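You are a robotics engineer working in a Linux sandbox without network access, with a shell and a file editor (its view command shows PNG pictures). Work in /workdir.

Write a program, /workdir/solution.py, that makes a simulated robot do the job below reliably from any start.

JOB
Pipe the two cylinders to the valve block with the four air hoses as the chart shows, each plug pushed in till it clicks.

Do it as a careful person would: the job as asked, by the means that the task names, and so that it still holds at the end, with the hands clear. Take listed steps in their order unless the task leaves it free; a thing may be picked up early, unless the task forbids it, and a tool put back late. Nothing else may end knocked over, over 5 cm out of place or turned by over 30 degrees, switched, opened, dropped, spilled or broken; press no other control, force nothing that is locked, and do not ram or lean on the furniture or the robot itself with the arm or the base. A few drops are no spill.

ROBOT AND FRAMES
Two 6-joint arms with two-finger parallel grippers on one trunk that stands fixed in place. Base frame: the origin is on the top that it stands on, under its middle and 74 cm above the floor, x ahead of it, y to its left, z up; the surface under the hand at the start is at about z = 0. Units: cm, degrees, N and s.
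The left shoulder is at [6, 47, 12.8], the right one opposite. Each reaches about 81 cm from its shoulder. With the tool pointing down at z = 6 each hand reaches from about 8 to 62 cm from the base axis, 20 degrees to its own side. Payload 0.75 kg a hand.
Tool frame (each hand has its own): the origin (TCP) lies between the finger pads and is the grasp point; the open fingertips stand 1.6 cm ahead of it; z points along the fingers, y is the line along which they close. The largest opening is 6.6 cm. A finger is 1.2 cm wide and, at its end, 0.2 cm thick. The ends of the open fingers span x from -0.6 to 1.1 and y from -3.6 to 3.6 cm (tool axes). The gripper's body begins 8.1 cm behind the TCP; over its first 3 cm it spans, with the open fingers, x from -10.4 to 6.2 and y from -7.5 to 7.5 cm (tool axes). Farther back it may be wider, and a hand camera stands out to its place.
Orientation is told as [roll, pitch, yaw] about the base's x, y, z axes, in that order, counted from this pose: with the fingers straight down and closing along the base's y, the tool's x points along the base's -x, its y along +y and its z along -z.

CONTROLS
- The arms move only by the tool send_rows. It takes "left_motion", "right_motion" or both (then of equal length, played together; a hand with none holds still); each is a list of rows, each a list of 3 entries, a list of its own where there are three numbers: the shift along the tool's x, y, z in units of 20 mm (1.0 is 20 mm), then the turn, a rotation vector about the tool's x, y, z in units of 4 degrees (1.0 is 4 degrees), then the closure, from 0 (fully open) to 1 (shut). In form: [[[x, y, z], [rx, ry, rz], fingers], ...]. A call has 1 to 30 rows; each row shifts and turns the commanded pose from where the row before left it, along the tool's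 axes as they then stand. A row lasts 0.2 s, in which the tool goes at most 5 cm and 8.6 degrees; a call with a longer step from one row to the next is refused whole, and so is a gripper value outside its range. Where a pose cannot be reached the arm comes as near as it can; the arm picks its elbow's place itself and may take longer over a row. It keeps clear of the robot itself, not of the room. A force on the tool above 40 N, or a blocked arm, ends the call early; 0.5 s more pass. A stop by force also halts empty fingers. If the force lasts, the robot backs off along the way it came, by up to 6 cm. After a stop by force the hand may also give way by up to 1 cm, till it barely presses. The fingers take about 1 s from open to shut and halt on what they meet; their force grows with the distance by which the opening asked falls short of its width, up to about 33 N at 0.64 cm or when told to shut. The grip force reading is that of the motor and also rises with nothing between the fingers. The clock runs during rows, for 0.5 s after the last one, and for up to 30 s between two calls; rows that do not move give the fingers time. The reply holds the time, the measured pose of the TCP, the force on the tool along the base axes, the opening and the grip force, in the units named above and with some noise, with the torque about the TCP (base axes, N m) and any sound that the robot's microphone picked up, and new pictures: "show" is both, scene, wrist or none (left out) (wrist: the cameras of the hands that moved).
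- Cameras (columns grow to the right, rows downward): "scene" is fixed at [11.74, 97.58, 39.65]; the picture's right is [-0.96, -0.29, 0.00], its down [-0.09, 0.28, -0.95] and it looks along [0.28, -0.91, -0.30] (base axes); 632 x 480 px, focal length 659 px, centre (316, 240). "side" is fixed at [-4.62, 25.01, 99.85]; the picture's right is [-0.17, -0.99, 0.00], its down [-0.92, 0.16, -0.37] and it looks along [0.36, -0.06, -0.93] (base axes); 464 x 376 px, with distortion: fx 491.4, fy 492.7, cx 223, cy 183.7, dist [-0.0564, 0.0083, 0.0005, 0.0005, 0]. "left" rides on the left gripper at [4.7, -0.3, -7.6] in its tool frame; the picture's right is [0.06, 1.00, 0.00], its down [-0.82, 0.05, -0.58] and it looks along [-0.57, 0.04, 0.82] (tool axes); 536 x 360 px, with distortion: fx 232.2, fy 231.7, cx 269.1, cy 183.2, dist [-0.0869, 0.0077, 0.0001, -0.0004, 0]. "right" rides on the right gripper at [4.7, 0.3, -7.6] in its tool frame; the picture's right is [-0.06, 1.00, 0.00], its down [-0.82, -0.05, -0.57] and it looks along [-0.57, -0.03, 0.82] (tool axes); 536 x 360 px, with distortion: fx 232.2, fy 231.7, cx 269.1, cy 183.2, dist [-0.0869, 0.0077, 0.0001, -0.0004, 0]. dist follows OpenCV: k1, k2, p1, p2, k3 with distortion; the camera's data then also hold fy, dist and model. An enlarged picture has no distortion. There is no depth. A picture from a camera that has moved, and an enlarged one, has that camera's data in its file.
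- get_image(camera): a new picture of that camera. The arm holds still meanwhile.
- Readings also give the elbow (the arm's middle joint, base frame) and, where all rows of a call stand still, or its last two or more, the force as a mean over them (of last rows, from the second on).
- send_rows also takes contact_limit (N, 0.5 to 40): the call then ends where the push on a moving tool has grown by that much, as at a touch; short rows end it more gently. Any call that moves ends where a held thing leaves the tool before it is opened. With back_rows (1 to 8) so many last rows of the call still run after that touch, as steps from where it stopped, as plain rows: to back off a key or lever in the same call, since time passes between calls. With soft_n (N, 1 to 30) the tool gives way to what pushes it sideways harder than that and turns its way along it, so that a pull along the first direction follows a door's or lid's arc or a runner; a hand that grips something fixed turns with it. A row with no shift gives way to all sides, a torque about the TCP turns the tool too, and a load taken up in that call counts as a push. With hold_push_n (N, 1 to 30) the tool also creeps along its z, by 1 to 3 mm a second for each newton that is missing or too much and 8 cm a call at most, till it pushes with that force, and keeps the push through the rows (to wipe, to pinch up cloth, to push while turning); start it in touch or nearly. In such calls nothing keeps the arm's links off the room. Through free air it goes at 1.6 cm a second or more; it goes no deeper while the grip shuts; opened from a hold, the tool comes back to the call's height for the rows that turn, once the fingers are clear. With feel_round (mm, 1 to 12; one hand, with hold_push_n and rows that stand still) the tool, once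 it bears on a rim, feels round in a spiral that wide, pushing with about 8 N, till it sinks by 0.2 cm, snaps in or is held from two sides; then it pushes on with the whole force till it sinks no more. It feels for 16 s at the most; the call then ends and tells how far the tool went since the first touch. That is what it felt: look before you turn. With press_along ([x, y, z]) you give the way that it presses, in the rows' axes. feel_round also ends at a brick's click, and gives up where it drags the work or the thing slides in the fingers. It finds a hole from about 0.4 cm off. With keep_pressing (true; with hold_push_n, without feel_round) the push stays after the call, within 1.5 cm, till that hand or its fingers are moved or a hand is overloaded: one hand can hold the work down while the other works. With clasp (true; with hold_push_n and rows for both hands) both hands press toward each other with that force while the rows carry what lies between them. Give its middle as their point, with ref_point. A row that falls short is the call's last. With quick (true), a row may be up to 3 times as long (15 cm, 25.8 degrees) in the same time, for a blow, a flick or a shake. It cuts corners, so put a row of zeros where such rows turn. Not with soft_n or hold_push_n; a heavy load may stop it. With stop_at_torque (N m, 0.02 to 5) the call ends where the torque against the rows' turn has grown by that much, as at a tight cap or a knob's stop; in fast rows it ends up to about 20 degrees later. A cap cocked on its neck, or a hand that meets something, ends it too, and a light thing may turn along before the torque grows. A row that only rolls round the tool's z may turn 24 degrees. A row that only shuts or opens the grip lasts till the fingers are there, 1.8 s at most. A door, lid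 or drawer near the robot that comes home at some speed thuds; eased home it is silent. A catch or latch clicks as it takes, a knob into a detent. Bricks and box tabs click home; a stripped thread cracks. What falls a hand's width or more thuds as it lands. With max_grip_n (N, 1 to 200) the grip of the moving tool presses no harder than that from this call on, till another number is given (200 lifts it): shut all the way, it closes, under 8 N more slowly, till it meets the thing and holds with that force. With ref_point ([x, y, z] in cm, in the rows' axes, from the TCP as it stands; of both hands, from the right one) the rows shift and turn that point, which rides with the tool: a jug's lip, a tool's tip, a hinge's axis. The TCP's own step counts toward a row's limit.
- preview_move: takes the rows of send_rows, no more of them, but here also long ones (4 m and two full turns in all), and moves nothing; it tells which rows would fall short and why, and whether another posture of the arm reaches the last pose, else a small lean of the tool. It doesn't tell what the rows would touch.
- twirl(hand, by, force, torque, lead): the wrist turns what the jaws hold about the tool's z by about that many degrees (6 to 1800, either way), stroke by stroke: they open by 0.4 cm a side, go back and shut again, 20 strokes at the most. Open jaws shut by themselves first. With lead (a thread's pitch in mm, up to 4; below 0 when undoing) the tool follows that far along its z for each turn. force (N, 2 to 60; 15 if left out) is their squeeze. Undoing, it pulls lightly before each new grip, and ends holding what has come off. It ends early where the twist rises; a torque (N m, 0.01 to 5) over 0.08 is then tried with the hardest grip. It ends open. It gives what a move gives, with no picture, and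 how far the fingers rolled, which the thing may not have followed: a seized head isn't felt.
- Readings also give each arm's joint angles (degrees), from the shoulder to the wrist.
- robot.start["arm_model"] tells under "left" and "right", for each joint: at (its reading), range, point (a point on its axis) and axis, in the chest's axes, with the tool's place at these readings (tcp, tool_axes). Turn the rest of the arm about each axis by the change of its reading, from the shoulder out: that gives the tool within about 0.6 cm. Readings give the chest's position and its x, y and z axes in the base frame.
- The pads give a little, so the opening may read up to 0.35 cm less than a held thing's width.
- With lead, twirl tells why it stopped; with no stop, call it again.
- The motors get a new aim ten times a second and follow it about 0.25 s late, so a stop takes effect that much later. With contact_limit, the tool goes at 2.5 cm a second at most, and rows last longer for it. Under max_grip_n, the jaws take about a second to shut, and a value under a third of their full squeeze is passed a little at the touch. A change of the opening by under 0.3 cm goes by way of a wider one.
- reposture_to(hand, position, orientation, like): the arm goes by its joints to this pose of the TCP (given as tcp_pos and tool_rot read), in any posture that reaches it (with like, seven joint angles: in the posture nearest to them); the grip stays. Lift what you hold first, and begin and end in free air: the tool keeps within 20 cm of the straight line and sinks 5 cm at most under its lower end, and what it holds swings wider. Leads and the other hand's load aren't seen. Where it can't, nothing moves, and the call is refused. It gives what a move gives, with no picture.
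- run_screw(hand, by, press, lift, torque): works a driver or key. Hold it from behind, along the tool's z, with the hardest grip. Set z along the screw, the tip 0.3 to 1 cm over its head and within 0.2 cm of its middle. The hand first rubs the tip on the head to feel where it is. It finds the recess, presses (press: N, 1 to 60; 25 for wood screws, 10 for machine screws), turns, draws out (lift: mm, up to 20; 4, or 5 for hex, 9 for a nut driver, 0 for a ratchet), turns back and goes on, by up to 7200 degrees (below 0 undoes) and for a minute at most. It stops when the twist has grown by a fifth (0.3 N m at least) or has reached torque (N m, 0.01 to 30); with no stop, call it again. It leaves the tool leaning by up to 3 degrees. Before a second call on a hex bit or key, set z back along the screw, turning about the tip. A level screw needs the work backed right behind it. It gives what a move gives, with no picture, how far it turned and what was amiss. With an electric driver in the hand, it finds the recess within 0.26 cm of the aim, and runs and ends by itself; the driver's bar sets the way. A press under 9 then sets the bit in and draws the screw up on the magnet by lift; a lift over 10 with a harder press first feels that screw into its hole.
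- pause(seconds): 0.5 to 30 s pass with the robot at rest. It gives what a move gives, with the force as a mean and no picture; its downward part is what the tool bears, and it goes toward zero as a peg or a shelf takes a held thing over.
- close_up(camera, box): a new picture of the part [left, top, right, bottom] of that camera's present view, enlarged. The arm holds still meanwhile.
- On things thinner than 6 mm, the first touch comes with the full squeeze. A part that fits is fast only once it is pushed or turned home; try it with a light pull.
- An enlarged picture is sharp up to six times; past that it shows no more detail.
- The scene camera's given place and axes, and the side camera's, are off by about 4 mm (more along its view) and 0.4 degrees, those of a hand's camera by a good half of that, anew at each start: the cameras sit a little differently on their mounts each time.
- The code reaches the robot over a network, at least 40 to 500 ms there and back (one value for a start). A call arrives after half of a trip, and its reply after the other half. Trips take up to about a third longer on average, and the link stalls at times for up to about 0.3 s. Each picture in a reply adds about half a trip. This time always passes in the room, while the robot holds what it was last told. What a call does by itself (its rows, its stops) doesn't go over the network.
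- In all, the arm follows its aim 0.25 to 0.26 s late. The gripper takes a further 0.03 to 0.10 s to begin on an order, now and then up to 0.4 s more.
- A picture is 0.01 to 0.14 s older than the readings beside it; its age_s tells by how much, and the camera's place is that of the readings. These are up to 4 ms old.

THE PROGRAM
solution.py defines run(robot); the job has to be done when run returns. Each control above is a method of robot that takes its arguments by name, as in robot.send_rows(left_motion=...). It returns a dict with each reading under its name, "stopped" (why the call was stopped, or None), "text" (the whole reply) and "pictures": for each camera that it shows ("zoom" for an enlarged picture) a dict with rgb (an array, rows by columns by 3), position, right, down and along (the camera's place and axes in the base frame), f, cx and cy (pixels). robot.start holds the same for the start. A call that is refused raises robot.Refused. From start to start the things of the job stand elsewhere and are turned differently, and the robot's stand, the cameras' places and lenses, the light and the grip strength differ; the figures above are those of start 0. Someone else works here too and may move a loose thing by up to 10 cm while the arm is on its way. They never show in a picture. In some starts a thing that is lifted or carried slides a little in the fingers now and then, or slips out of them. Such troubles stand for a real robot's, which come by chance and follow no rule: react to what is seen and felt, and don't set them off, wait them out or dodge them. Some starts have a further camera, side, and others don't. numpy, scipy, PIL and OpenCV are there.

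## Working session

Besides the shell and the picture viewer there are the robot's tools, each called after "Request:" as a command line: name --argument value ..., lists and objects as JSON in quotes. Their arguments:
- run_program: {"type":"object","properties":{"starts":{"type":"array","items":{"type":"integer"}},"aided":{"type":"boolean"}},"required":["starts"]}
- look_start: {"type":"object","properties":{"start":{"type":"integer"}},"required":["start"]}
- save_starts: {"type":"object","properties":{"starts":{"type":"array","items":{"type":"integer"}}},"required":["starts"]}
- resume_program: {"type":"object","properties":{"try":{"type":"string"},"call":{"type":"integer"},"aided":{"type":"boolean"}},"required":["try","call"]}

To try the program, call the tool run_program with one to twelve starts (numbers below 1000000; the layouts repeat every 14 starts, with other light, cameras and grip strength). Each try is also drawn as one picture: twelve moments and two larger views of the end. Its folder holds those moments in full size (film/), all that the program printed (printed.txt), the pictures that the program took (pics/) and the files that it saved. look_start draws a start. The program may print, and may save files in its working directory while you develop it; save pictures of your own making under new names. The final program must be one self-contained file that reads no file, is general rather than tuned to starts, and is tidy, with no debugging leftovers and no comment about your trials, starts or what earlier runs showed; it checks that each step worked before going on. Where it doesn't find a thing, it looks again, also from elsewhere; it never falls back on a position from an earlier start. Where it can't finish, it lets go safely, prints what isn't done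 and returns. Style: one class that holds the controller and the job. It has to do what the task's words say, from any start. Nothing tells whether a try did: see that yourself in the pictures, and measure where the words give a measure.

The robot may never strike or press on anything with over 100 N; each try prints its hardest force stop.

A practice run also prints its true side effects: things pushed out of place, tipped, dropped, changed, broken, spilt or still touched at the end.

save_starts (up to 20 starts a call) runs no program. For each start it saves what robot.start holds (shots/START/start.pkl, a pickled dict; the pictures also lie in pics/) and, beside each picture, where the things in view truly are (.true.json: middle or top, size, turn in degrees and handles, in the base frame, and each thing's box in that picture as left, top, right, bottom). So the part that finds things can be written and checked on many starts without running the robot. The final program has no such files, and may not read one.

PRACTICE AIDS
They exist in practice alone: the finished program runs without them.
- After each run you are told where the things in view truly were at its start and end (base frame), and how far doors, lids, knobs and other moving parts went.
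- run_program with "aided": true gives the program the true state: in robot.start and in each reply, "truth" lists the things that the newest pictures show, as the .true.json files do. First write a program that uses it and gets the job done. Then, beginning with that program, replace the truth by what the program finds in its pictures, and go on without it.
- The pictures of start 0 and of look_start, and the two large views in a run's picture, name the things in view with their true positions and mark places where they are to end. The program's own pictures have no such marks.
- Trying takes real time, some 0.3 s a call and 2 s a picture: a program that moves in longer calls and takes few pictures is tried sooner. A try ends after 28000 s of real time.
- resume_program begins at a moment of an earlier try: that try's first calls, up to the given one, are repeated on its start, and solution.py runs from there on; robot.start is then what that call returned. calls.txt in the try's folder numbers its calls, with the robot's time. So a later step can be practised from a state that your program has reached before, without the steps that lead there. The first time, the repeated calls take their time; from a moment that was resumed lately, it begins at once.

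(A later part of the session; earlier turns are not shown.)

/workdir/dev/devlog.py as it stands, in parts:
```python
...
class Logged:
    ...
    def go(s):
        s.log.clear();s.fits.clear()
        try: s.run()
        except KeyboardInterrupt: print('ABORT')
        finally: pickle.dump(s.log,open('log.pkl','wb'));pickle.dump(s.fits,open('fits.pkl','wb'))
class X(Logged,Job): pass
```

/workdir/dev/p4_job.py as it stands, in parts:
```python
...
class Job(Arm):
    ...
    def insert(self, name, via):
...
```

```bash
cd /workdir/dev; cat p4_job.py; cat exp1.py
```

```text
from p3_arm import *


class Job(Arm):

    # The chart

    def on_chart(self, spots):
        """Points of the board, given as (to the left, up the board)."""
        place, axes = self.board()
        return place + np.insert(spots, 0, 0, axis=-1) @ axes.T

    def chart_trials(self, view, spots, around, reach, count):
        """Trial poses of the chart, and for each the pixels at which the spots of the board would show."""
        trials = around + lattice(*np.c_[np.negative(reach), reach], (count, count, count))
        local = np.insert(spots.reshape(-1, 2), 0, 0, axis=-1) @ spin(1, CHART_LEAN).T
        turns = Rotation.from_rotvec(trials * UP, degrees=True).as_matrix()
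        points = (trials * (1 - UP))[:, None] + local @ turns.transpose(0, 2, 1)
        return trials, project(view, self.origin + points @ self.plate_axes.T)

    def sight_dots(self, view):
        """Finds the chart by its eight dots and returns the colour of each port, or None."""
        inks = np.dstack([cv2.GaussianBlur(tint(view.rgb, colour)[1], (0, 0), view.focal[0] / 130) for colour in COLOURS])
        probes = np.array(list(CHART_DOTS.values()))[:, None] + [[0, 0], [0.9, 0.9], [0.9, -0.9], [-0.9, 0.9], [-0.9, -0.9]]
        best = self.chart
        for reach, count in (((9, 9, 24), 25), ((1, 1, 4), 11)):
            trials, pixels = self.chart_trials(view, probes, best, reach, count)
            seen = sample(inks, pixels).reshape(len(trials), 2, 4, 5, 4)
            dots = seen[..., 0, :] - seen[..., 1:, :].mean(-2)
            winner = dots.max(2).sum((1, 2)).argmax()
            best = trials[winner]
        picks = [linear_sum_assignment(-group) for group in dots[winner]]
        weakest = min(group[pick].min() for group, pick in zip(dots[winner], picks))
        self.note('chart', best, round(weakest, 2))
        if weakest < 0.35:
            return None
        self.chart = best
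        return dict(zip(CHART_DOTS, (COLOURS[k] for pick in picks for k in pick[1])))

    def read_chart(self):
        for pose in self.reachable(CHART_POSES):
            self.travel(pose)
            colours = self.sight_dots(self.look(self.on_chart(np.array([0.0, 17.0])), 1.4))
            if colours:
                return colours
        raise RuntimeError('the chart could not be read')

    def trace_chart(self, views):
        """Measures the chart's pose more closely, on the lower border of the bright board."""
        border = np.array([(y, 0.45, 0, 1) for y in range(-20, 21)]
                          + [(side * CHART_HALF_WIDTH, up, -side, 0) for side in (-1, 1) for up in range(1, 11)])
        for reach, gap in (((2, 2, 4), 0.4), ((0.4, 0.4, 0.8), 0.15)):
            probes = np.array([border[:, :2] + border[:, 2:] * gap, border[:, :2] - border[:, 2:] * gap])
            scores = 0
            for view in views:
                trials, pixels = self.chart_trials(view, probes, self.chart, reach, 17)
                light = np.log(cv2.GaussianBlur(view.rgb.mean(-1), (0, 0), 0.8) + 10)
                shown = in_picture(view, pixels) & (sample(covered(view, self.fingers_in(view), 6), pixels) < 0.5)
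                inner, outer = np.split(np.where(shown, sample(light, pixels), np.nan), 2, axis=1)
                scores = scores + np.nansum(np.clip(inner - outer, -0.4, 0.4), axis=1)
            self.chart = trials[scores.argmax()]
        self.note('traced', self.chart, round(scores.max(), 1))

    def caught_hoses(self):
        """The colours of which a plug lies behind the line of the chart's lower edge: such a hose runs under it."""
        views = []
        for pose in self.reachable(EDGE_POSES):
            self.travel(pose)
            views.append(self.look())
        self.trace_chart(views)
        place, axes = self.board()
        caught = set()
        for view in views:
            for colour in COLOURS:
                for score, centre, _ in self.loose_plugs(view, colour):
                    self.note('edge', colour, round(score, 2), (centre - place) @ axes @ spin(1, -CHART_LEAN))
                    behind, aside, _ = (centre - place) @ axes @ spin(1, -CHART_LEAN)
                    if score > 0.75 and -0.5 < behind < 12 and abs(aside) < CHART_HALF_WIDTH + 12:
                        caught.add(colour)
        return caught

    def pinch_poses(self):
        """The hand beside the board's right edge, and with that edge between its fingers."""
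        backward, _, upward = self.board()[1].T
        axes = frame_of(-upward, -backward)
        return [(self.on_chart(np.array([inset - CHART_HALF_WIDTH, 10.5])) + backward * 0.15, axes) for inset in (-7, 1)]

    def steady_chart(self):
        """Takes hold of the chart, which is light and would follow a hose that is drawn from under it."""
        beside, around = self.pinch_poses()
        self.closure = 0.3
        self.travel((beside[0] + [-4, 0, 9], beside[1]))
        self.line(*beside, step=1.5)
        self.line(*around, step=1.0)
        self.creep(np.zeros(3), around[0], 0, within=0.2, tries=2)
        self.grip(0)
        self.note('pinched', self.opening(), self.pose()[0] - around[0], turn_between(around[1], self.pose()[1]))

    def leave_chart(self):
        beside = self.pinch_poses()[0]
        self.grip(4.6)
        self.line(*beside, step=1.5)
        self.travel((beside[0] + [-4, 0, 9], beside[1]), RIGHT_REST)

    # Taking a plug

    def fingers_in(self, view):
        return view.tool[0] + finger_points(self.opening()) @ view.tool[1].T

    def loose_plugs(self, view, colour):
        corners = self.on_chart(lattice((-CHART_HALF_WIDTH, CHART_HALF_WIDTH), (0.6, CHART_LENGTH), (0, 0), (9, 9, 1))[:, :2])
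        ports = [self.port(name) + box_corners([-0.9, 0.9, -0.9, 0.9, -0.5, 2.8 * (name in self.seated)]) for name in PORTS]
        hidden = np.maximum(covered(view, [corners, *ports]), covered(view, self.fingers_in(view), 3))
        fittings = covered(view, [self.origin + box_corners(box) @ self.plate_axes.T for box in FITTINGS])
        self.dbg = hidden
        return find_lying_plugs(view, colour, hidden, fittings)

    def plan_grasp(self, centre, along, least_opening=2.0):
        """The easiest way to take a lying plug, or None. The jaws may stand skew; they turn the plug as they shut."""
        best = None
        for skew in (0, 12, -12, 22, -22, 32, -32, 42, -42):
            opening = least_opening + abs(skew) * 0.04
            aim = spin(2, skew) @ along
            for angle in (GRIP_ANGLE, 65, 55):
                for lean in (0, 8, -8, 16, -16):
                    cost = abs(angle - GRIP_ANGLE) * 0.15 + lean ** 2 * 0.012 + abs(skew) * 0.1
                    axes = turn(aim, lean) @ grip_axes(aim, np.cross(aim, UP), angle)
                    place = centre - along * 0.15 - axes[:, 2] * GRIP_AHEAD
                    if best and cost > best.cost or any(self.posture(place + UP * z, axes) is None for z in (0, 7)):
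                        continue
                    body, fingers = self.room(place, axes, opening)
                    cost += 3 * max(0, 1.4 - body) + 3 * max(0, 0.6 - fingers)
                    if body > 0.5 and fingers > -0.1 and (best is None or cost < best.cost):
                        best = SimpleNamespace(cost=cost, place=place, axes=axes, opening=opening, skew=skew, angle=angle)
        return best

    def rise(self):
        place, axes = self.pose()
        for height in (TRAVEL_HEIGHT, 14, 11):
            goal = np.r_[place[:2], height]
            if place[2] < height - 1 and self.posture(goal, axes) is not None:
                return [(goal, axes)]
        return []

    def measure_lying(self, colour, centre, along, doubt):
        """Measures a plug from close by, and how much of other hoses lies beside its barrel, ahead of it and behind."""
        view = self.look(centre, 3)
        hulls = [cv2.convexHull(project(view, finger[:12]).astype(np.float32)) for finger in self.fingers_in(view)]
        fit = fit_lying_plug(view, colour, centre, along, doubt, hulls)
        if fit.support < 0.18:
            self.note('lying', None, view=view, fits=[fit])
            return None
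        fit.along = unit(fit.along * (1 - UP))
        axes = frame_of(fit.along, np.cross(UP, fit.along))
        free = 1 - covered(view, [*self.fingers_in(view), fit.centre + turned(BARREL) @ axes.T], 3)
        inks = {other: tint(view.rgb, other)[1] * free for other in COLOURS[1:]}

        def clutter(lengthwise, across, colours):
            spots = fit.centre + lattice(lengthwise, across, (-0.35, -0.35), (9, 25, 1)) @ axes.T
            seen = np.max([sample(inks[other], project(view, spots.reshape(25, 9, 3))) for other in colours], 0)
            return (seen > 0.5).mean() * np.ptp(across)

        others = [other for other in inks if other != colour]
        fit.beside = clutter((-0.9, 0.9), (-1.4, 1.4), others)
        fit.ahead, fit.behind = clutter((2.3, 3.3), (-0.7, 0.7), others), clutter((-3.3, -2.3), (-0.7, 0.7), others)
        self.note('lying', fit.centre, fit.along, round(fit.support, 2), 'clutter', np.array([fit.beside, fit.ahead, fit.behind]), view=view, fits=[fit])
        return fit

    def part_hoses(self, plug, ahead):
        """Sets the nearly shut fingers down at one end of a plug and opens them, to sweep other hoses aside."""
        grasp = self.plan_grasp(plug.centre + plug.along * (3.2 if ahead else -2.9), plug.along, 3.6)
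        if grasp is None or grasp.skew:
            return
        between = UP * GRIP_AHEAD
        aim = grasp.place + grasp.axes @ between
        self.closure = 1 - 0.7 / FULL_OPENING
        self.line(grasp.place + UP * 2.2, grasp.axes, step=1.0)
        self.set_down(between, aim)
        self.grip(4.4)
        self.shift(UP * 4)

    def set_down(self, point, aim):
        self.creep(point, aim + UP * 1.0, 0.4, within=0.15, tries=2)
        for height in (0.6, 0, -0.05):
            self.nudge(point, aim + UP * height - self.where(point))
        self.note('down', self.where(point) - aim)

    def close_in(self, colour, centre, along):
        """Brings the open hand over a plug and measures it from there. It may have been moved meanwhile."""
        ends = [True, False]
        for _ in range(6):
            grasp = self.plan_grasp(centre, along)
            if grasp is None:
                return None
            self.closure = 0.0
            self.travel(*self.rise() * int(np.linalg.norm(self.pose()[0] - centre) > 12), (grasp.place + UP * 7, grasp.axes))
            seen = [(score - 0.03 * np.linalg.norm(at - centre), at, way)
                    for score, at, way in self.loose_plugs(self.look(), colour)]
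            score, at, way = max(seen, key=lambda plug: plug[0], default=(0, centre, along))
            self.note('near', round(score, 2), at, way)
            if score < 0.55:
                return None
            if np.linalg.norm(at - centre) < 2 and angle_between(way, along) < 25:
                plug = self.measure_lying(colour, at, way, 0.6)
                if plug is None or plug.beside < 0.08 or not ends:
                    return plug
                self.part_hoses(plug, ends.pop(-1 if plug.ahead > plug.behind + 0.05 else 0))
            centre, along = at, way
        return None

    def check_hold(self, colour, view=None):
        """Measures the plug between the fingers."""
        if not 0.95 < self.opening() < 1.4:
            raise RuntimeError('the plug is not between the fingers')
        view = self.in_hand(view or self.look(self.where(HELD_CENTRE), 2.5))
        fit = fit_held_plug(view, colour, *((self.held.centre, self.held.along) if self.held else (HELD_CENTRE, HELD_ALONG)))
        fit.tip = fit.centre + fit.along * PLUG_HALF
        self.note('held', fit.centre - HELD_CENTRE, round(angle_between(fit.along, UP), 1), round(fit.along[1] * 57, 1), round(fit.support, 2), view=view, fits=[fit])
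        if fit.support < 0.15:
            raise RuntimeError('the plug is not seen between the fingers')
        if not 38 < angle_between(fit.along, UP) < 85 or np.linalg.norm(fit.centre - HELD_CENTRE - HELD_ALONG * 0.25) > 0.8:
            raise RuntimeError('the plug has slipped in the fingers')
        self.held = fit

    def take(self, colour, plug):
        grasp = self.plan_grasp(plug.centre, plug.along)
        if grasp is None:
            raise RuntimeError('the plug is out of reach')
        self.note('grasp', round(grasp.cost, 1), grasp.skew, grasp.angle)
        self.closure = 1 - grasp.opening / FULL_OPENING
        self.line(grasp.place + UP * 2.2, grasp.axes, step=1.0)
        closer = self.measure_lying(colour, plug.centre, plug.along, 0.3)
        centre = closer.centre if closer and closer.support > 0.6 * plug.support else plug.centre
        self.set_down(UP * GRIP_AHEAD, np.r_[centre[:2], max(centre[2], 0.4)] - plug.along * 0.15)
        self.grip(0)
        self.draw_clear()
        self.shift(UP * 7)
        self.check_hold(colour)

    def draw_clear(self):
        pass

    def fetch(self, colour):
        """Looks for a loose plug of a colour from one place after another and takes it. Of two, the left one."""
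        mistaken = []
        for pose in self.reachable(SURVEY_POSES):
            self.closure = 0.0
            self.travel(*self.rise(), pose)
            choice = []
            for score, centre, along in self.loose_plugs(self.look(), colour)[:4]:
                grasp = self.plan_grasp(centre, along)
                self.note('plug', round(score, 2), (centre - self.origin) @ self.plate_axes, round(heading_of(along)), grasp and round(grasp.cost, 1))
                if grasp and score > 0.7 and all(np.linalg.norm(centre - other) > 1 for other in mistaken):
                    choice.append((min(score, 1.05) + 0.003 * centre[1] - 0.02 * grasp.cost, centre, along))
            if choice:
                _, centre, along = max(choice, key=lambda plug: plug[0])
                plug = self.close_in(colour, centre, along)
                if plug:
                    return self.take(colour, plug)
                mistaken.append(centre)
        raise RuntimeError(f'no loose {colour} plug was found within reach')

    def first_reachable(self, poses):
        for pose in poses:
            if self.posture(*pose) is not None and min(self.room(*pose, 3)) > 1:
                return [pose]
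        return []

    def swing_tail(self, name):
        """Poses that let the hose hang and then trail, so that its free end comes to lie where the hand can take it."""
        axes = self.pose()[1]
        x, y, z, heading = {'1': (10, 31, 42, 68), 'LIFT DOWN': (16, 26, 37, 52)}.get(name, (16, 26, 37, 44))
        trail = np.array(PORTS[name]) + level(heading)[:2] * 16
        poses = self.first_reachable((self.on_plate(13 + dx, 30, 20), axes) for dx in (0, 3, 6))
        for spot in ((x - 3, y + 2, z, -20, 18), (x, y, z, 45, 22), (*trail, 22, 40, 22)):
            poses += self.first_reachable(self.over_plate(*np.add(spot, (dx, 0, 0, 0, tilt)))
                                          for dx in (0, 2, 4, 7) for tilt in (0, 8, 16))
        return poses

    # Plugging in

    def entry_axes(self, heading):
        return grip_axes(-UP, np.cross(UP, level(heading))) @ grip_axes(self.held.along, np.eye(3)[1]).T

    def plan_entry(self, name):
        """The heading of the hand for pushing the held plug straight down into a port."""
        best = None
        wanted = -100 if name.startswith('LID') else -25
        for heading in range(-120, 46, 5):
            axes = self.entry_axes(heading)
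            place = self.port(name) + UP * 1.2 - axes @ self.held.centre
            back = place - axes[:, 2] * 4
            postures = [self.posture(spot, axes) for spot in (place, back, back + UP * 9, place + UP * 10)]
            if any(q is None for q in postures):
                continue
            body, fingers = self.room(place, axes, 2.4)
            cost = (abs(heading - wanted) * 0.02 + 2 * max(0, 2.5 - body) + 3 * max(0, 0.6 - fingers)
                    + max(0, 1.5 - self.room(back, axes, 2.4)[0]) + 0.1 * max(0, 35 - postures[0][4]))
            if body > 0.3 and fingers > 0 and (best is None or cost < best[0]):
                best = cost, heading
        self.note('entry', name, best)
        if best is None:
            raise RuntimeError('the plug sits too awkwardly in the fingers')
        return best[1]

    def hover(self, top, heading, height):
        axes = self.entry_axes(heading)
        return top + UP * height - axes @ self.held.tip, axes

    def sight_port(self, name, top, doubt):
        """Measures the held plug and the port under it in one picture and returns the port's middle."""
        view = self.look((self.where(self.held.centre - self.held.along) + top) / 2, 2.2)
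        self.check_hold(self.wanted[name], view)
        fit = fit_port(view, top, doubt, self.held.hulls)
        self.note('port', fit.centre - self.port(name), round(fit.support, 2), 'tip', self.where(self.held.tip) - fit.centre, 'tilt', self.pose()[1] @ self.held.along * 57, view=view, fits=[self.held, fit])
        return fit.centre if fit.support > 0.3 else top

    def enter(self, top):
        """Lowers the pin into the port, feeling round for it if need be. Tells whether it is in."""
        tip = self.held.tip
        for step in (0.45 + (self.where(tip) - top)[2], 0.25, 0.25, 0.25):
            self.follow([self.joints() + self.dip(tip)[1] * step])
            self.note('sunk', self.where(tip) - top)
            if (top - self.where(tip))[2] > 0.3 or self.force()[2] > 5.5:
                break
        if (top - self.where(tip))[2] < 0.3:
            self.call('send_rows', left_motion=[[[0, 0, 0], [0, 0, 0], 1]] * 5, hold_push_n=7, feel_round=3,
                      press_along=(self.reading()[1].T @ -UP).tolist())
            self.lag = np.zeros(6)
            self.note('FELT', self.where(tip) - top)
        miss = self.where(tip) - top
        return miss[2] < -0.3 and np.hypot(*miss[:2]) < 0.6

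    def press(self, top, clicks):
        """Presses the plug straight down till it clicks. The joints are soft: each is led by as much as its share
        of the load bends it, and only the shoulder moves on."""
        tip, start, shoulder = self.held.tip, self.joints(), np.eye(6)[1]
        poses = [self.forward(start + change) for change in np.eye(6) / 10]
        levers = np.array([(self.where(tip) - place - axes @ tip)[2] for place, axes in poses]) / np.radians(10)
        for push in (8, 12, 15, 18, 20, 22):
            if self.clicks > clicks or (top - self.where(tip))[2] > 1.3:
                break
            self.lead((start - self.joints()) * (1 - shoulder) + JOINT_PLAY * shoulder + push * levers / JOINT_STIFFNESS)
            self.note('push', push, self.where(tip) - top, self.joints() - start)

    def insert(self, name, via):
        heading = self.plan_entry(name)
        top = self.port(name)
        place, axes = self.hover(top, heading, 9)
        self.travel(*via, (place - level(heading) * 2, axes))
        self.check_hold(self.wanted[name])
        heading = self.plan_entry(name)
        self.line(*self.hover(top, heading, 1.8), step=2.0)
        clicks = self.clicks
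        for _ in range(3):
            top = self.sight_port(name, top, 0.6)
            if angle_between(self.pose()[1] @ self.held.along, -UP) > 3:
                self.line(*self.hover(top, self.plan_entry(name), 1.2), step=1.0)
            self.creep(self.held.tip, top, 0.7, within=0.2, tries=3)
            top = self.sight_port(name, top, 0.3)
            self.creep(self.held.tip, top, 0.35)
            self.note('aim', self.where(self.held.tip) - top)
            if self.enter(top):
                self.press(top, clicks)
            self.note('RESULT', name, self.clicks > clicks, self.where(self.held.tip) - top, self.lag)
            self.relax()
            if self.clicks > clicks:
                break
            self.sight_port(name, top, 0.3)
            for _ in range(3):
                self.nudge(self.held.tip, UP * np.clip((top - self.where(self.held.tip))[2] + 1.4, 0, 1.2))
        else:
            raise RuntimeError(f'the plug did not click into {name}')
        self.look(self.where(self.held.tip), 2.2)
        self.seated[name] = self.wanted[name]
        self.held = None
        self.grip(2.4)
        self.shift(-self.pose()[1][:, 2] * 4, step=1.5)
        self.look(top + UP, 2)
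        self.shift(UP * 9)

    # The job

    def let_go(self, name):
        """Lays down what the hand may hold, where it can be taken again, and leaves the hand open in free air."""
        self.held = None
        self.relax()
        if self.closure == 1 and self.opening() > 0.3:
            other = [port for port, colour in self.seated.items() if colour == self.wanted[name]]
            y = min(PORTS[other[0]][1] + 20, 30) if other else 26
            axes = self.plate_axes @ grip_axes(level(80), np.cross(level(80), UP))
            poses = [pose for z in (TRAVEL_HEIGHT, 2.2)
                     for pose in self.first_reachable((self.on_plate(x, y, z), axes) for x in (16, 18, 14))]
            self.travel(*self.rise(), *poses)
        self.grip(3)
        self.shift(UP * 6)

    def connect(self, name):
        colour = self.wanted[name]
        self.fetch(colour)
        self.insert(name, self.rise() if colour in self.seated.values() else self.swing_tail(name))

    def prepare(self):
        self.helper = type(self)(self.robot, 'right')
        self.helper.line(*RIGHT_REST)
        self.find_plate((np.array([x, y, 30.0]), FINGERS_DOWN)
                        for x, y in ((22, 17), (28, 17), (17, 20), (24, 27), (26, 7), (34, 17)))
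        self.wanted = self.read_chart()
        self.caught = self.caught_hoses()
        if self.caught:
            self.helper.adopt(np.r_[np.zeros(11), self.calibration[11:]])
            self.helper.chart = self.chart
            self.helper.find_plate(self.helper.reachable(((0, -13, 27, 10, 5, 15), (3, -10, 24, 10, 0, 35), (-2, -10, 28, 20, 0, 25))))
            self.helper.travel(RIGHT_REST)

    def run(self):
        self.prepare()
        for name in ORDER:
            for _ in range(3):
                try:
                    self.connect(name)
                    break
                except RuntimeError as trouble:
                    self.note('TROUBLE', trouble)
                    self.let_go(name)
        self.closure = 0.0
        for spot in ((-1, 8, 26, 0, -5), (-10, 6, 24, -20, 30), (8, 0, 24, 0, -15)):
            for pose in self.first_reachable([self.over_plate(*spot)]):
                self.travel(pose)
                self.look()
        print('DONE', self.seated, self.pops)
from devlog import *
class E(X):
    def shot(s):
        o=s.call('get_image',camera='side')
        print('      ',[(t['name'][:8],t['centre'],t['yaw'],t['tilt']) for t in o['truth'] if t['name'] in('red hose plug','air line chart')])
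    def draw_clear(s):
        p,R=s.pose()
        s.line(p+UP*5)
        R=s.plate_axes@grip_axes(level(-165),np.cross(level(-165),UP),60)
        print(s.posture(s.on_plate(12,-4,8),R))
        s.travel((s.on_plate(12,-3,9),R),arches=(0,));s.shot()
        for x in (6,0,-5,-8,-10,-11.5,-13,-14.5,-16,-17.5,-19,-20.5):
            try: s.line(s.on_plate(x,3,7.5),step=.8)
            except RuntimeError as e: print(e)
            s.shot()
            if s.opening()<.9: break
        raise KeyboardInterrupt
    def run(s):
        s.helper=type(s)(s.robot,'right');s.helper.line(*RIGHT_REST)
        s.find_plate((np.array([x,y,30.]),FINGERS_DOWN) for x,y in ((22,17),(28,17)))
        s.take('red',s.close_in('red',s.on_plate(23,-14.3,.65),level(-92)))
```

View /workdir/start0/pics/000_scene.png

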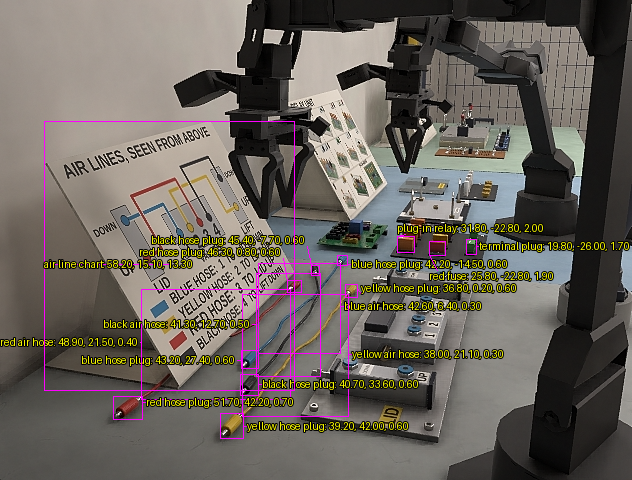

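View /workdir/start0/pics/000_side.png

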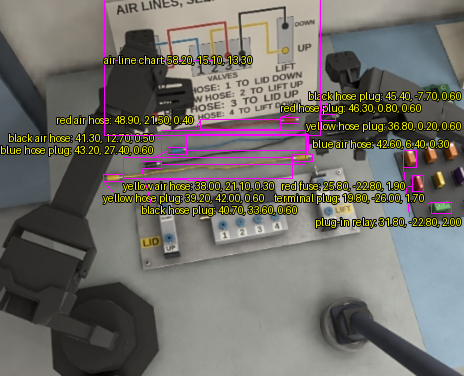

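```bash
cd /workdir; cat > solution.py <<'E'
import sys; sys.path.insert(0,'/workdir/dev')
from devlog import *
def run(robot): X(robot).go()
E
ls runs; cat dev/tag.py dev/fits.py dev/off2.py dev/ed.py dev/lay.py
```

```text
002_start0
003_start7
004_start7
005_start7
006_start7
007_start13
007_start7
008_start13
009_start13
010_start13
011_start1
011_start10
012_start1
012_start10
012_start4
013_start0
013_start10
014_start7
015_start7
016_start7
017_start0
018_start0
019_start0
020_start0
import sys,re
from lib import *
def pics(run,pat,cam=None):
    L=pickle.load(open(sorted(glob.glob(f'/workdir/runs/{run}*'))[0]+'/log.pkl','rb'))
    for i,o in enumerate(L):
        if re.search(pat,o['tag']):
            for k,p in o.get('pictures',{}).items():
                if cam is None or k in cam: yield i+1,o,k,p
if __name__=='__main__':
    ims=[];a=sys.argv
    lo,hi=(map(int,a[5].split(':')) if len(a)>5 else (0,9999))
    for i,o,k,p in pics(a[1],a[2],a[3].split(',')):
        if not lo<=i<=hi: continue
        im=p['rgb'].copy()
        if k=='scene': im=im[:400,100:520].copy()
        cv2.putText(im,f"{i} {o['tag']}",(3,15),0,.55,(255,0,255),2);ims.append(im)
    mont(ims[:16],int(a[4]),'/workdir/v/a.png');print(len(ims))
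import sys,re
from lib import *
a=sys.argv;F=pickle.load(open(sorted(glob.glob(f'/workdir/runs/{a[1]}*'))[0]+'/fits.pkl','rb'))
lo,hi=map(int,a[3].split(':'));crop=len(a)>5
ims=[cv2.imdecode(j,1)[...,::-1] for i,k,j in F if re.search(a[2],k) and lo<=i<=hi]
if crop: ims=[np.vstack([im[:20,:200],im[:,168:368]]) for im in ims]
print(len(ims));mont(ims[:int(a[4])*(3 if not crop else 3)],int(a[4]),'/workdir/v/a.png')
from devlog import *
import glob
from lib import mont,load
def logof(run): return pickle.load(open(sorted(glob.glob(f'/workdir/runs/{run}*'))[0]+'/log.pkl','rb'))
def restore(run,cls=Job):
    L=logof(run);n=int(sorted(glob.glob(f'/workdir/runs/{run}*'))[0].split('start')[1]);a=cls(SimpleNamespace(start=load(n%14)));a.note=lambda *w,**k:None
    a.gains=grey_gains([o for o in L if o.get('pictures')][1]['pictures']['left']['rgb'])
    a.adopt([x for x in L if x.get('side','left')=='left'][-1]['cal'])
    return a,L
def at(a,L,i):
    a.now=[x for x in L[:i] if 'left_gripper_width' in x][-1];a.seated=L[i-1]['seated'];a.adopt(L[i-1]['cal'])
    return a.view_of(list(L[i-1]['pictures'].values())[0])
def sub(f,a,b,n=1):
    s=open(f).read();assert a in s,(f,a);open(f,'w').write(s.replace(a,b,n))
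def cut(f,a,b,new):
    s=open(f).read();i=s.index(a);j=s.index(b,i);open(f,'w').write(s[:i]+new+s[j:])
from lib import *
import sys
def things(n):
    T=[]
    for f in sorted(glob.glob(f'/workdir/shots/{n}/pics/*.true.json')):
        j=json.load(open(f)); T+=j if isinstance(j,list) else j['things']
    return T
if __name__=='__main__':
    T=things(0);seen=set()
    for t in T:
        if t['name'] not in seen: seen.add(t['name']);print({k:v for k,v in t.items() if k not in('box',)})
    ims=[]
    for n in range(14):
        im=load(n)['pictures']['scene']['rgb'][200:470,20:460].copy();cv2.putText(im,str(n),(3,20),0,.7,(255,0,255),2);ims.append(im)
    mont(ims,4,'/workdir/v/a.png')
```

Request:
run_program --starts '[13]' --aided true

```text
start 13: the program ran to its end; ended at 504 s after 338 calls; force stops 0; side effects: none; picture: runs/021_start13/film.png
truly, at the start (base frame, cm): blue air hose middle [43.4, 15.0, 0.3]; blue hose plug middle [43.2, 35.9, 0.6], turned -175.0 degrees; blue hose plug middle [43.5, -6.0, 0.6], turned 1.0 degrees; yellow air hose middle [36.5, 13.3, 0.3]; yellow hose plug middle [36.3, 34.2, 0.6], turned 0.0 degrees; yellow hose plug middle [36.6, -7.7, 0.6], turned -180.0 degrees; red air hose middle [41.1, 26.9, 0.4]; red hose plug middle [40.8, 47.7, 0.6], turned -172.0 degrees; red hose plug middle [41.0, 6.2, 0.6], turned 7.0 degrees; black air hose middle [40.0, 15.0, 0.3]; black hose plug middle [40.0, 36.0, 0.7], turned -180.0 degrees; black hose plug middle [40.0, -6.0, 0.7], turned 1.0 degrees; red fuse middle [25.8, -22.8, 1.9], turned -90.0 degrees; plug-in relay middle [31.8, -22.8, 2.0], turned -90.0 degrees; air line chart middle [58.2, 15.0, 13.3], turned -90.0 degrees; yellow fuse middle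 [25.8, -27.6, 1.9], turned -90.0 degrees
truly, at the end (base frame, cm): blue air hose middle [32.0, 22.6, 10.6]; blue hose plug middle [23.3, 20.3, 5.9], turned -22.0 degrees; blue hose plug middle [28.8, 31.6, 5.9], turned 58.0 degrees; yellow air hose middle [29.3, 6.2, 9.2]; yellow hose plug middle [22.5, -1.6, 5.8], turned -27.0 degrees; yellow hose plug middle [23.3, 16.7, 5.9], turned 117.0 degrees; red air hose middle [28.6, 20.3, 10.6]; red hose plug middle [23.2, 13.2, 5.9], turned -23.0 degrees; red hose plug middle [22.6, 31.5, 5.9], turned 5.0 degrees; black air hose middle [33.0, 3.6, 9.4]; black hose plug middle [28.9, -1.6, 5.9], turned -27.0 degrees; black hose plug middle [23.4, 9.5, 5.9], turned 103.0 degrees; power converter middle [25.8, -37.2, 1.8], turned -90.0 degrees; logic card middle [25.8, -32.4, 2.3], turned -90.0 degrees; plug-in relay middle [31.8, -37.2, 2.0], turned -90.0 degrees; terminal plug middle [19.8, -34.0, 1.7], turned -90.0 degrees
.9, 29.4,  7.4]), 90)  
    > held [ 0.05  0.02 -0.07] 60.1 0.2 0.63
    > entry LID DOWN (0.43813355138148163, -100)
316 insert<connect 461.0 [ 6.08 19.26 16.71] F [3.9, -0.3, -0.7] w 1.18   
317 PIC check_hold<insert ('blue', array([ 6. , 18.3, 16. ]), 0)  
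    > held [ 0.07  0.02 -0.13] 60.4 0.0 0.5
    > entry LID DOWN (0.4488688550575728, -100)
318 insert<connect 463.1 [ 5.72 17.26  9.38] F [1.2, 0.0, 1.6] w 1.18   
319 PIC sight_port<insert ('blue', array([ 5.6, 16.3,  8.6]), 1)  
    > held [ 0.06  0.01 -0.11] 60.0 0.1 0.56
    > port [-0.03 -0.   -0.01] 0.93 tip [-0.03 -0.16  1.84] tilt [ -0.47  -0.44 -57.  ]
320 creep<insert 464.8 [ 6.19 17.5   8.15] F [-2.4, 0.0, 1.0] w 1.18   
321 PIC sight_port<insert ('blue', array([ 6.1, 16.6,  7.4]), 3)  
    > held [ 0.06  0.01 -0.11] 59.4 0.0 0.62
    > port [-0.04  0.01  0.  ] 0.93 tip [0.33 0.02 0.63] tilt [ -3.09  -1.46 -56.9 ]
322 creep<insert 466.5 [ 6.14 17.5   7.85] F [1.7, 0.1, 1.9] w 1.18   
323 creep<insert 467.5 [ 6.05 17.51  7.85] F [4.0, 0.2, -2.8] w 1.18   
    > aim [0.12 0.02 0.33]
324 enter<insert 468.4 [ 5.97 17.51  7.21] F [2.1, 0.5, 6.1] w 1.19   
    > sunk [-0.02 -0.02 -0.29]
325 enter<insert 485.4 [ 5.91 17.26  6.64] F [7.6, 4.6, 8.7] w 1.18   ['the left tool went since the first touch: [-0.07, -0.23, -0.56]']
    > FELT [-0.08 -0.3  -0.84]
326 lead<press 486.5 [ 5.89 17.28  6.49] F [3.0, 0.9, 16.3] w 1.18   ['heard: snap']
    > push 8 [-0.12 -0.28 -0.99] [ 0.08  0.47 -0.29 -0.38  0.11  0.06]
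    > RESULT LID DOWN True [-0.12 -0.28 -0.99] [-0.08  0.5   0.51 -0.4  -0.58 -0.07]
327 lead<relax 487.4 [ 5.89 17.27  6.5 ] F [2.8, 2.3, 9.4] w 1.18   
328 PIC insert<connect ('blue', array([ 5.7, 16.3,  5.9]), 7)  
329 insert<connect 489.0 [ 5.34 16.99  6.28] F [2.4, 1.3, 5.1] w 2.36   
330 insert<connect 490.4 [ 5.93 20.34  7.65] F [-0.6, -0.3, -2.8] w 2.36   
331 PIC insert<connect ('blue', array([ 5.5, 16.6,  5.9]), 3)  
332 insert<connect 492.2 [ 5.92 20.29 16.6 ] F [0.2, 0.3, -3.3] w 2.36   
333 run<go 497.3 [-1.04  8.11 25.59] F [-2.1, 2.7, -2.8] w 6.57   
334 PIC run<go ('blue', array([0. , 5.3, 5.9]), 3)  
335 run<go 500.0 [-9.93  6.14 24.09] F [-0.5, -3.5, 1.5] w 6.57   
336 PIC run<go ('blue', array([0. , 5.3, 5.9]), 3)  
337 run<go 503.6 [ 8.4  -0.08 23.58] F [-5.0, 4.7, -2.3] w 6.57   
338 PIC run<go ('yellow', array([0. , 1.7, 5.9]), 4)  
DONE {'LIFT DOWN': 'black', 'LIFT UP': 'yellow', '4': 'black', '1': 'blue', '3': 'red', '2': 'yellow', 'LID UP': 'red', 'LID DOWN': 'blue'} 0
```

```bash
cd /workdir; grep -nE "RESULT|TROUBLE|FELT|push |aim|sunk|calibrated|edge|chart|traced|grasp|leg" runs/021_start13/printed.txt | cut -c1-170
```

```text
22:    > calibrated 6 0.17 [-0.21  0.23  0.46  1.05  0.8   0.08 -0.24 -0.47  0.08 -0.11 -0.08 22.77 14.92 -0.13]
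23:16 read_chart<prepare 26.7 [ 1.91  3.14 25.2 ] F [0.8, 0.1, 1.7] w 6.59   
24:17 PIC read_chart<prepare ('yellow', array([13. , 19.2,  0.6]), 90)  
25:    > chart [25.2  0.  -0.8] 0.73
30:    > traced [25.1  0.   0. ] 28.8
31:    > edge black 0.97 [ -8.24 -20.84   0.65]
32:    > edge black 0.73 [-16.69 -36.22   0.65]
33:    > edge black 0.64 [-29.81 -35.77   0.65]
34:    > edge black 0.62 [-22.77 -37.36   0.65]
35:    > edge blue 1.15 [ -4.88 -21.16   0.65]
36:    > edge blue 0.61 [-5.29 16.76  0.65]
37:    > edge blue 0.51 [ -4.73 -17.48   0.65]
38:    > edge blue 0.5 [-4.3   6.21  0.65]
39:    > edge red 1.19 [-7.47 -9.    0.65]
40:    > edge red 0.64 [-6.56 14.04  0.65]
41:    > edge red 0.56 [-9.1   4.76  0.65]
42:    > edge red 0.54 [-8.77 -0.84  0.65]
43:    > edge red 0.52 [-7.64 -5.32  0.65]
44:    > edge yellow 1.11 [-11.76 -22.93   0.65]
45:    > edge yellow 0.52 [-11.81   2.35   0.65]
46:    > edge black 1.03 [-8.27 21.01  0.65]
47:    > edge black 0.64 [15.53 41.87  0.65]
48:    > edge black 0.63 [20.69 20.28  0.65]
49:    > edge black 0.61 [21.28 45.24  0.65]
50:    > edge blue 1.2 [-5.23 20.86  0.65]
51:    > edge blue 0.5 [-5.38 17.18  0.65]
52:    > edge red 1.16 [-7.49 32.69  0.65]
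53:    > edge red 1.16 [-7.4  -9.07  0.65]
54:    > edge red 0.55 [-7.49 29.17  0.65]
55:    > edge red 0.53 [-7.57 -5.39  0.65]
56:    > edge red 0.53 [-6.03 24.22  0.65]
57:    > edge red 0.52 [-6.17 14.3   0.65]
58:    > edge yellow 1.16 [-12.1   19.24   0.65]
69:    > grasp 0.0 0 60
99:    > aim [ 0.06 -0.03  0.21]
101:    > sunk [ 0.05 -0.   -0.26]
103:    > sunk [ 0.06 -0.   -0.27]
105:    > sunk [ 0.06 -0.04 -0.4 ]
107:    > push 8 [ 0.04 -0.02 -0.58] [ 0.09  0.26  0.01 -0.26  0.16  0.04]
109:    > push 12 [ 0.04  0.03 -0.97] [-0.    0.63  0.04 -0.21 -0.08  0.11]
110:    > RESULT LIFT DOWN True [ 0.04  0.03 -0.97] [ 0.    1.9   1.12  1.53 -0.24 -0.1 ]
125:    > grasp 0.8 0 60
158:    > aim [-0.1  -0.    0.34]
160:    > sunk [-0.06 -0.03  0.17]
162:    > sunk [-0.02  0.01 -0.07]
164:    > sunk [-0.01  0.   -0.15]
166:    > sunk [ 0.02 -0.02 -0.29]
168:    > FELT [ 0.04 -0.03 -0.83]
170:    > push 8 [ 0.03  0.01 -1.09] [-0.01  0.32  0.03 -0.21  0.04  0.18]
171:    > RESULT LIFT UP True [ 0.03  0.01 -1.09] [ 0.01  1.33  0.76  0.77 -0.45 -0.17]
189:    > grasp 0.0 0 60
221:    > aim [-0.01 -0.05  0.31]
223:    > sunk [ 0.04  0.03 -0.19]
225:    > sunk [ 0.14 -0.   -0.32]
227:    > push 8 [ 0.11  0.   -0.52] [ 0.08  0.37 -0.02 -0.1   0.04  0.09]
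229:    > push 12 [ 0.06  0.04 -0.94] [ 0.08  0.93  0.18 -0.61 -0.16  0.82]
230:    > RESULT 4 True [ 0.06  0.04 -0.94] [-0.08  1.24  0.72  1.91 -0.34 -0.8 ]
259:    > grasp 0.0 0 60
288:    > aim [-0.   -0.11  0.32]
290:    > sunk [-0.01  0.03 -0.34]
292:    > push 8 [-0.01  0.03 -0.46] [ 0.02  0.28  0.1  -0.38 -0.01  0.38]
294:    > push 12 [-0.01  0.06 -0.73] [-0.19  0.7   0.16 -0.65 -0.39  0.52]
296:    > push 15 [-0.02  0.09 -0.94] [-0.19  1.19  0.15 -0.77 -0.4   0.75]
297:    > RESULT 1 True [-0.02  0.09 -0.94] [ 0.19  1.17  0.85  2.18 -0.33 -0.72]
315:    > grasp 0.0 0 60
349:    > aim [0.05 0.06 0.27]
351:    > sunk [ 0.04  0.18 -0.18]
353:    > sunk [-0.03  0.07 -0.29]
355:    > FELT [-0.04  0.09 -0.84]
357:    > push 8 [-0.05  0.09 -1.02] [-0.08  0.22  0.04 -0.17 -0.21  0.1 ]
359:    > push 12 [-0.09  0.1  -1.36] [-0.03  0.85  0.04 -0.38 -0.25  0.78]
360:    > RESULT 3 True [-0.09  0.1  -1.36] [ 0.03  1.03  0.77  1.54 -0.37 -0.77]
389:    > grasp 0.0 0 60
420:    > aim [-0.02 -0.12  0.4 ]
422:    > sunk [-0.    0.01 -0.28]
424:    > sunk [-0.02  0.03 -0.42]
426:    > push 8 [-0.02  0.03 -0.47] [ 0.05  0.17 -0.03 -0.03  0.1   0.22]
428:    > push 12 [-0.02  0.03 -0.57] [ 0.06  0.36 -0.01 -0.14  0.05  0.13]
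430:    > push 15 [-0.04  0.08 -0.88] [ 0.06  0.88  0.   -0.08 -0.08  0.76]
431:    > RESULT 2 True [-0.04  0.08 -0.88] [-0.06  1.24  0.75  1.87 -0.63 -0.73]
453:    > grasp 0.8 0 60
484:    > aim [0.15 0.01 0.33]
486:    > sunk [-0.02 -0.   -0.25]
488:    > sunk [-0.04 -0.01 -0.39]
490:    > push 8 [-0.03 -0.01 -0.41] [ 0.    0.13 -0.04 -0.    0.01  0.12]
492:    > push 12 [-0.02  0.01 -0.46] [-0.11  0.41 -0.08  0.05  0.08 -0.13]
494:    > push 15 [-0.02  0.02 -0.49] [-0.14  0.49 -0.08  0.04  0.06 -0.16]
496:    > push 18 [-0.04  0.01 -0.56] [-0.17  0.74 -0.04  0.09  0.01 -0.34]
498:    > push 20 [-0.08  0.03 -0.79] [-0.19  1.44 -0.11  0.04 -0.11 -0.62]
500:    > push 22 [-0.08  0.02 -0.9 ] [-0.17  1.62 -0.06  0.11 -0.33 -0.59]
501:    > RESULT LID UP True [-0.08  0.02 -0.9 ] [ 0.17  1.27  0.4  -2.04 -1.02  0.54]
517:    > grasp 0.0 0 60
545:    > aim [0.12 0.02 0.33]
547:    > sunk [-0.02 -0.02 -0.29]
549:    > FELT [-0.08 -0.3  -0.84]
551:    > push 8 [-0.12 -0.28 -0.99] [ 0.08  0.47 -0.29 -0.38  0.11  0.06]
552:    > RESULT LID DOWN True [-0.12 -0.28 -0.99] [-0.08  0.5   0.51 -0.4  -0.58 -0.07]
```

View /workdir/runs/021_start13/film.png

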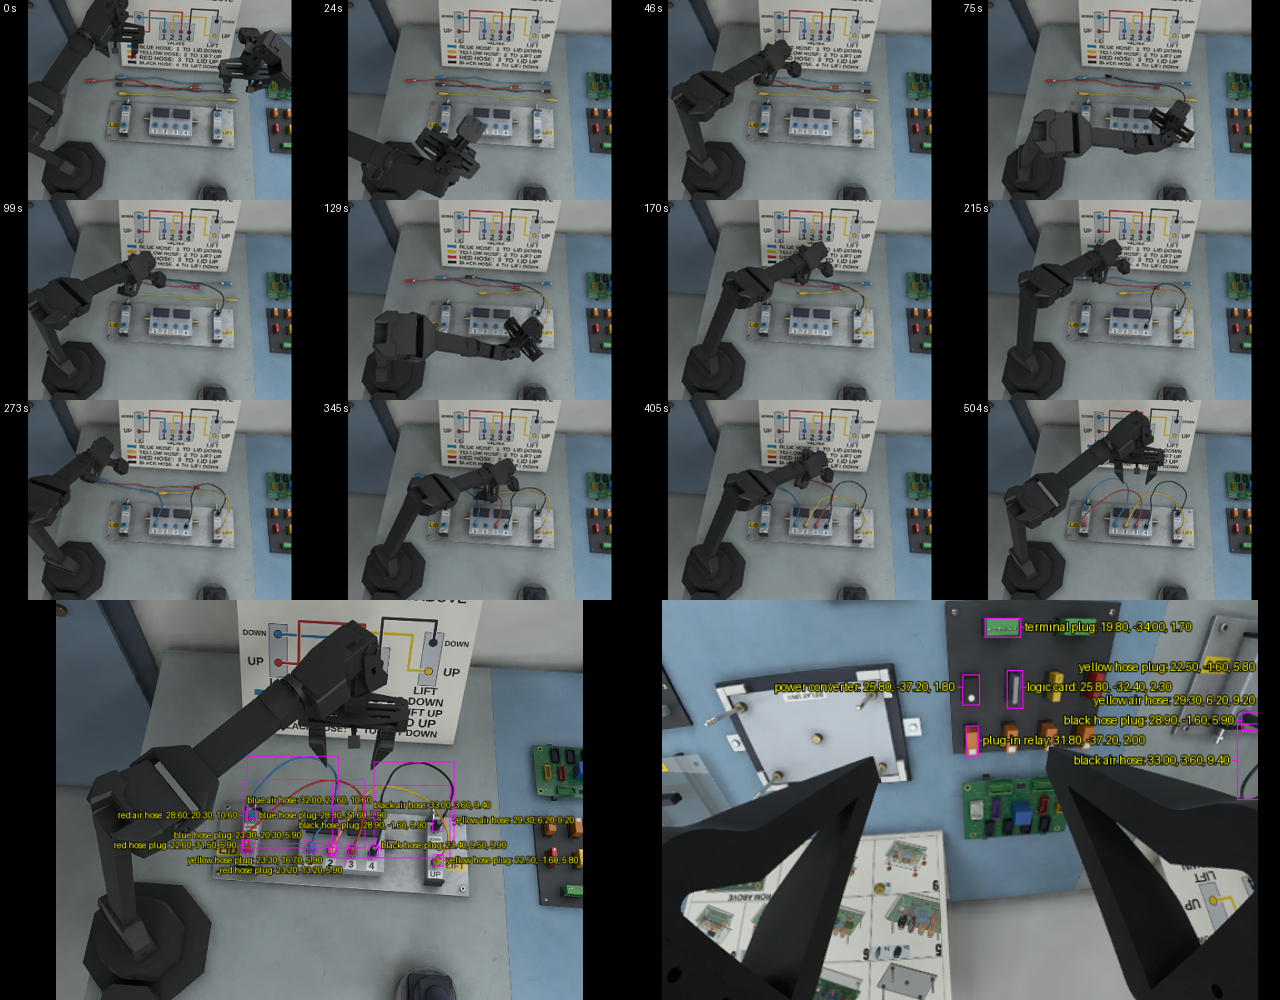

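```bash
cd /workdir/dev; python tag.py 021 'run<go' left 2
```

```text
3
```

View /workdir/v/a.png

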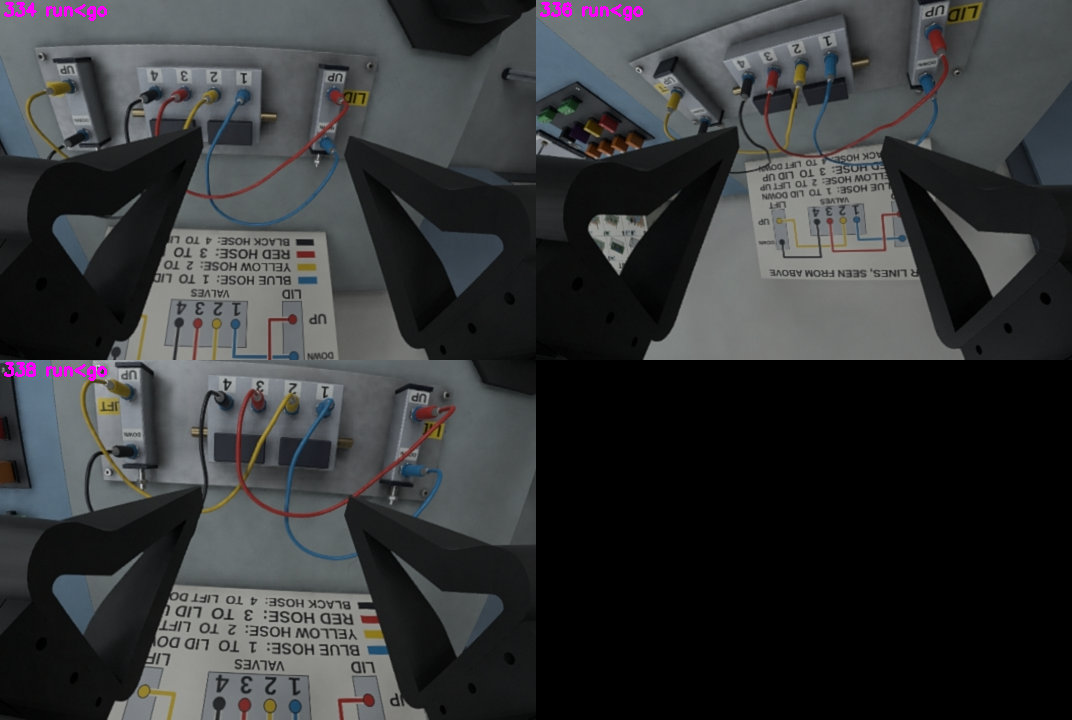

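```bash
cd /workdir/dev; ls ../runs/019_start0/pics | head -40; cat ../runs/019_start0/printed.txt | tail -30 | cut -c1-200
```

```text
000_left.json
000_left.png
000_right.json
000_right.png
000_scene.json
000_scene.png
000_side.json
000_side.png
004_left.json
004_left.png
006_left.json
006_left.png
009_left.json
009_left.png
011_left.json
011_left.png
014_left.json
014_left.png
016_left.json
016_left.png
019_left.json
019_left.png
021_zoom.json
021_zoom.png
022_zoom.json
022_zoom.png
025_zoom.json
025_zoom.png
026_zoom.json
026_zoom.png
029_zoom.json
029_zoom.png
031_zoom.json
031_zoom.png
036_zoom.json
036_zoom.png
037_zoom.json
037_zoom.png
    > ports 5 0.07 [-0.01  0.1  -2.89 -0.64 -0.57  0.05  0.07  0.02  0.01 -0.04 -0.01 23.93 15.45  0.81]
6 find_plate<run 11.8 [ 2.86 -5.94 19.6 ] F [-3.1, 6.9, -3.0] w 6.62   
7 PIC find_plate<run ('yellow', array([ 13.5, -14.8,   0.6]), 90)  
    > ports 6 0.13 [ 0.11 -0.02 -3.21 -0.73 -0.37  0.13  0.06 -0.02  0.04  0.03 -0.01 24.11 15.43  1.01]
8 find_plate<run 15.2 [ 3.03  1.2  20.  ] F [2.6, -3.2, 1.1] w 6.62   
9 PIC find_plate<run ('yellow', array([ 13.5, -14.8,   0.6]), 90)  
    > ports 5 0.14 [ 0.19 -0.03 -2.99 -1.   -0.36  0.06  0.2  -0.04 -0.23 -0.05 -0.02 24.16 15.46  0.96]
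10 find_plate<run 18.8 [ 5.05  3.98 21.77] F [-3.6, 2.1, -2.3] w 6.62   
11 PIC find_plate<run ('blue', array([19.9, 12.4,  0.6]), 90)  
    > ports 5 0.14 [ 0.17  0.   -2.99 -1.01 -0.35  0.1   0.17 -0.04 -0.21 -0.07 -0.02 24.14 15.44  0.96]
12 find_plate<run 22.9 [-5.03  9.2  23.14] F [-0.1, -3.9, 1.5] w 6.62   
13 PIC find_plate<run ('black', array([17.4, 18.6,  0.6]), 90)  
    > ports 5 0.15 [ 0.02  0.27 -2.82 -1.09 -0.33  0.19  0.16 -0.05 -0.21 -0.14 -0.02 23.94 15.44  0.99]
14 find_plate<run 25.2 [-12.12  10.    28.73] F [1.2, 2.9, -3.3] w 6.62   
15 PIC find_plate<run ('black', array([17.4, 18.6,  0.6]), 90)  
    > calibrated 6 0.19 [ 0.02  0.27 -2.83 -1.09 -0.41  0.15  0.18 -0.05 -0.17 -0.08 -0.08 23.95 15.45  0.98]
16 run<go 29.6 [18.73  6.12  7.92] F [-4.2, 2.2, 1.0] w 6.62   
17 PIC shot<run ('blue', array([19.9, 12.4,  0.6]), 90)  
18 PIC shot<run ('blue', array([19.9, 12.4,  0.6]), 90)  
19 run<go 32.9 [19.16  5.95  5.01] F [3.4, -3.1, -2.2] w 6.62   
20 PIC shot<run ('blue', array([19.9, 12.4,  0.6]), 90)  
21 PIC shot<run ('blue', array([19.9, 12.4,  0.6]), 90)  
22 run<go 36.7 [20.96 10.79  4.92] F [5.1, -2.6, -2.0] w 6.62   
23 PIC shot<run ('blue', array([19.9, 12.4,  0.6]), 90)  
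24 run<go 41.8 [22.02  0.06  4.89] F [-4.8, 4.5, 0.0] w 6.62   
25 PIC shot<run ('blue', array([19.9, 12.4,  0.6]), 90)  
26 run<go 46.1 [14.81 29.86 19.93] F [3.7, 0.1, 1.3] w 6.62   
27 run<go 49.5 [27.88 26.93  5.77] F [-5.1, -1.4, 0.0] w 6.62   
28 PIC shot<run ('red', array([28.4, 27.2,  0.7]), 89)  
29 PIC shot<run ('red', array([28.4, 27.2,  0.7]), 89)  
```

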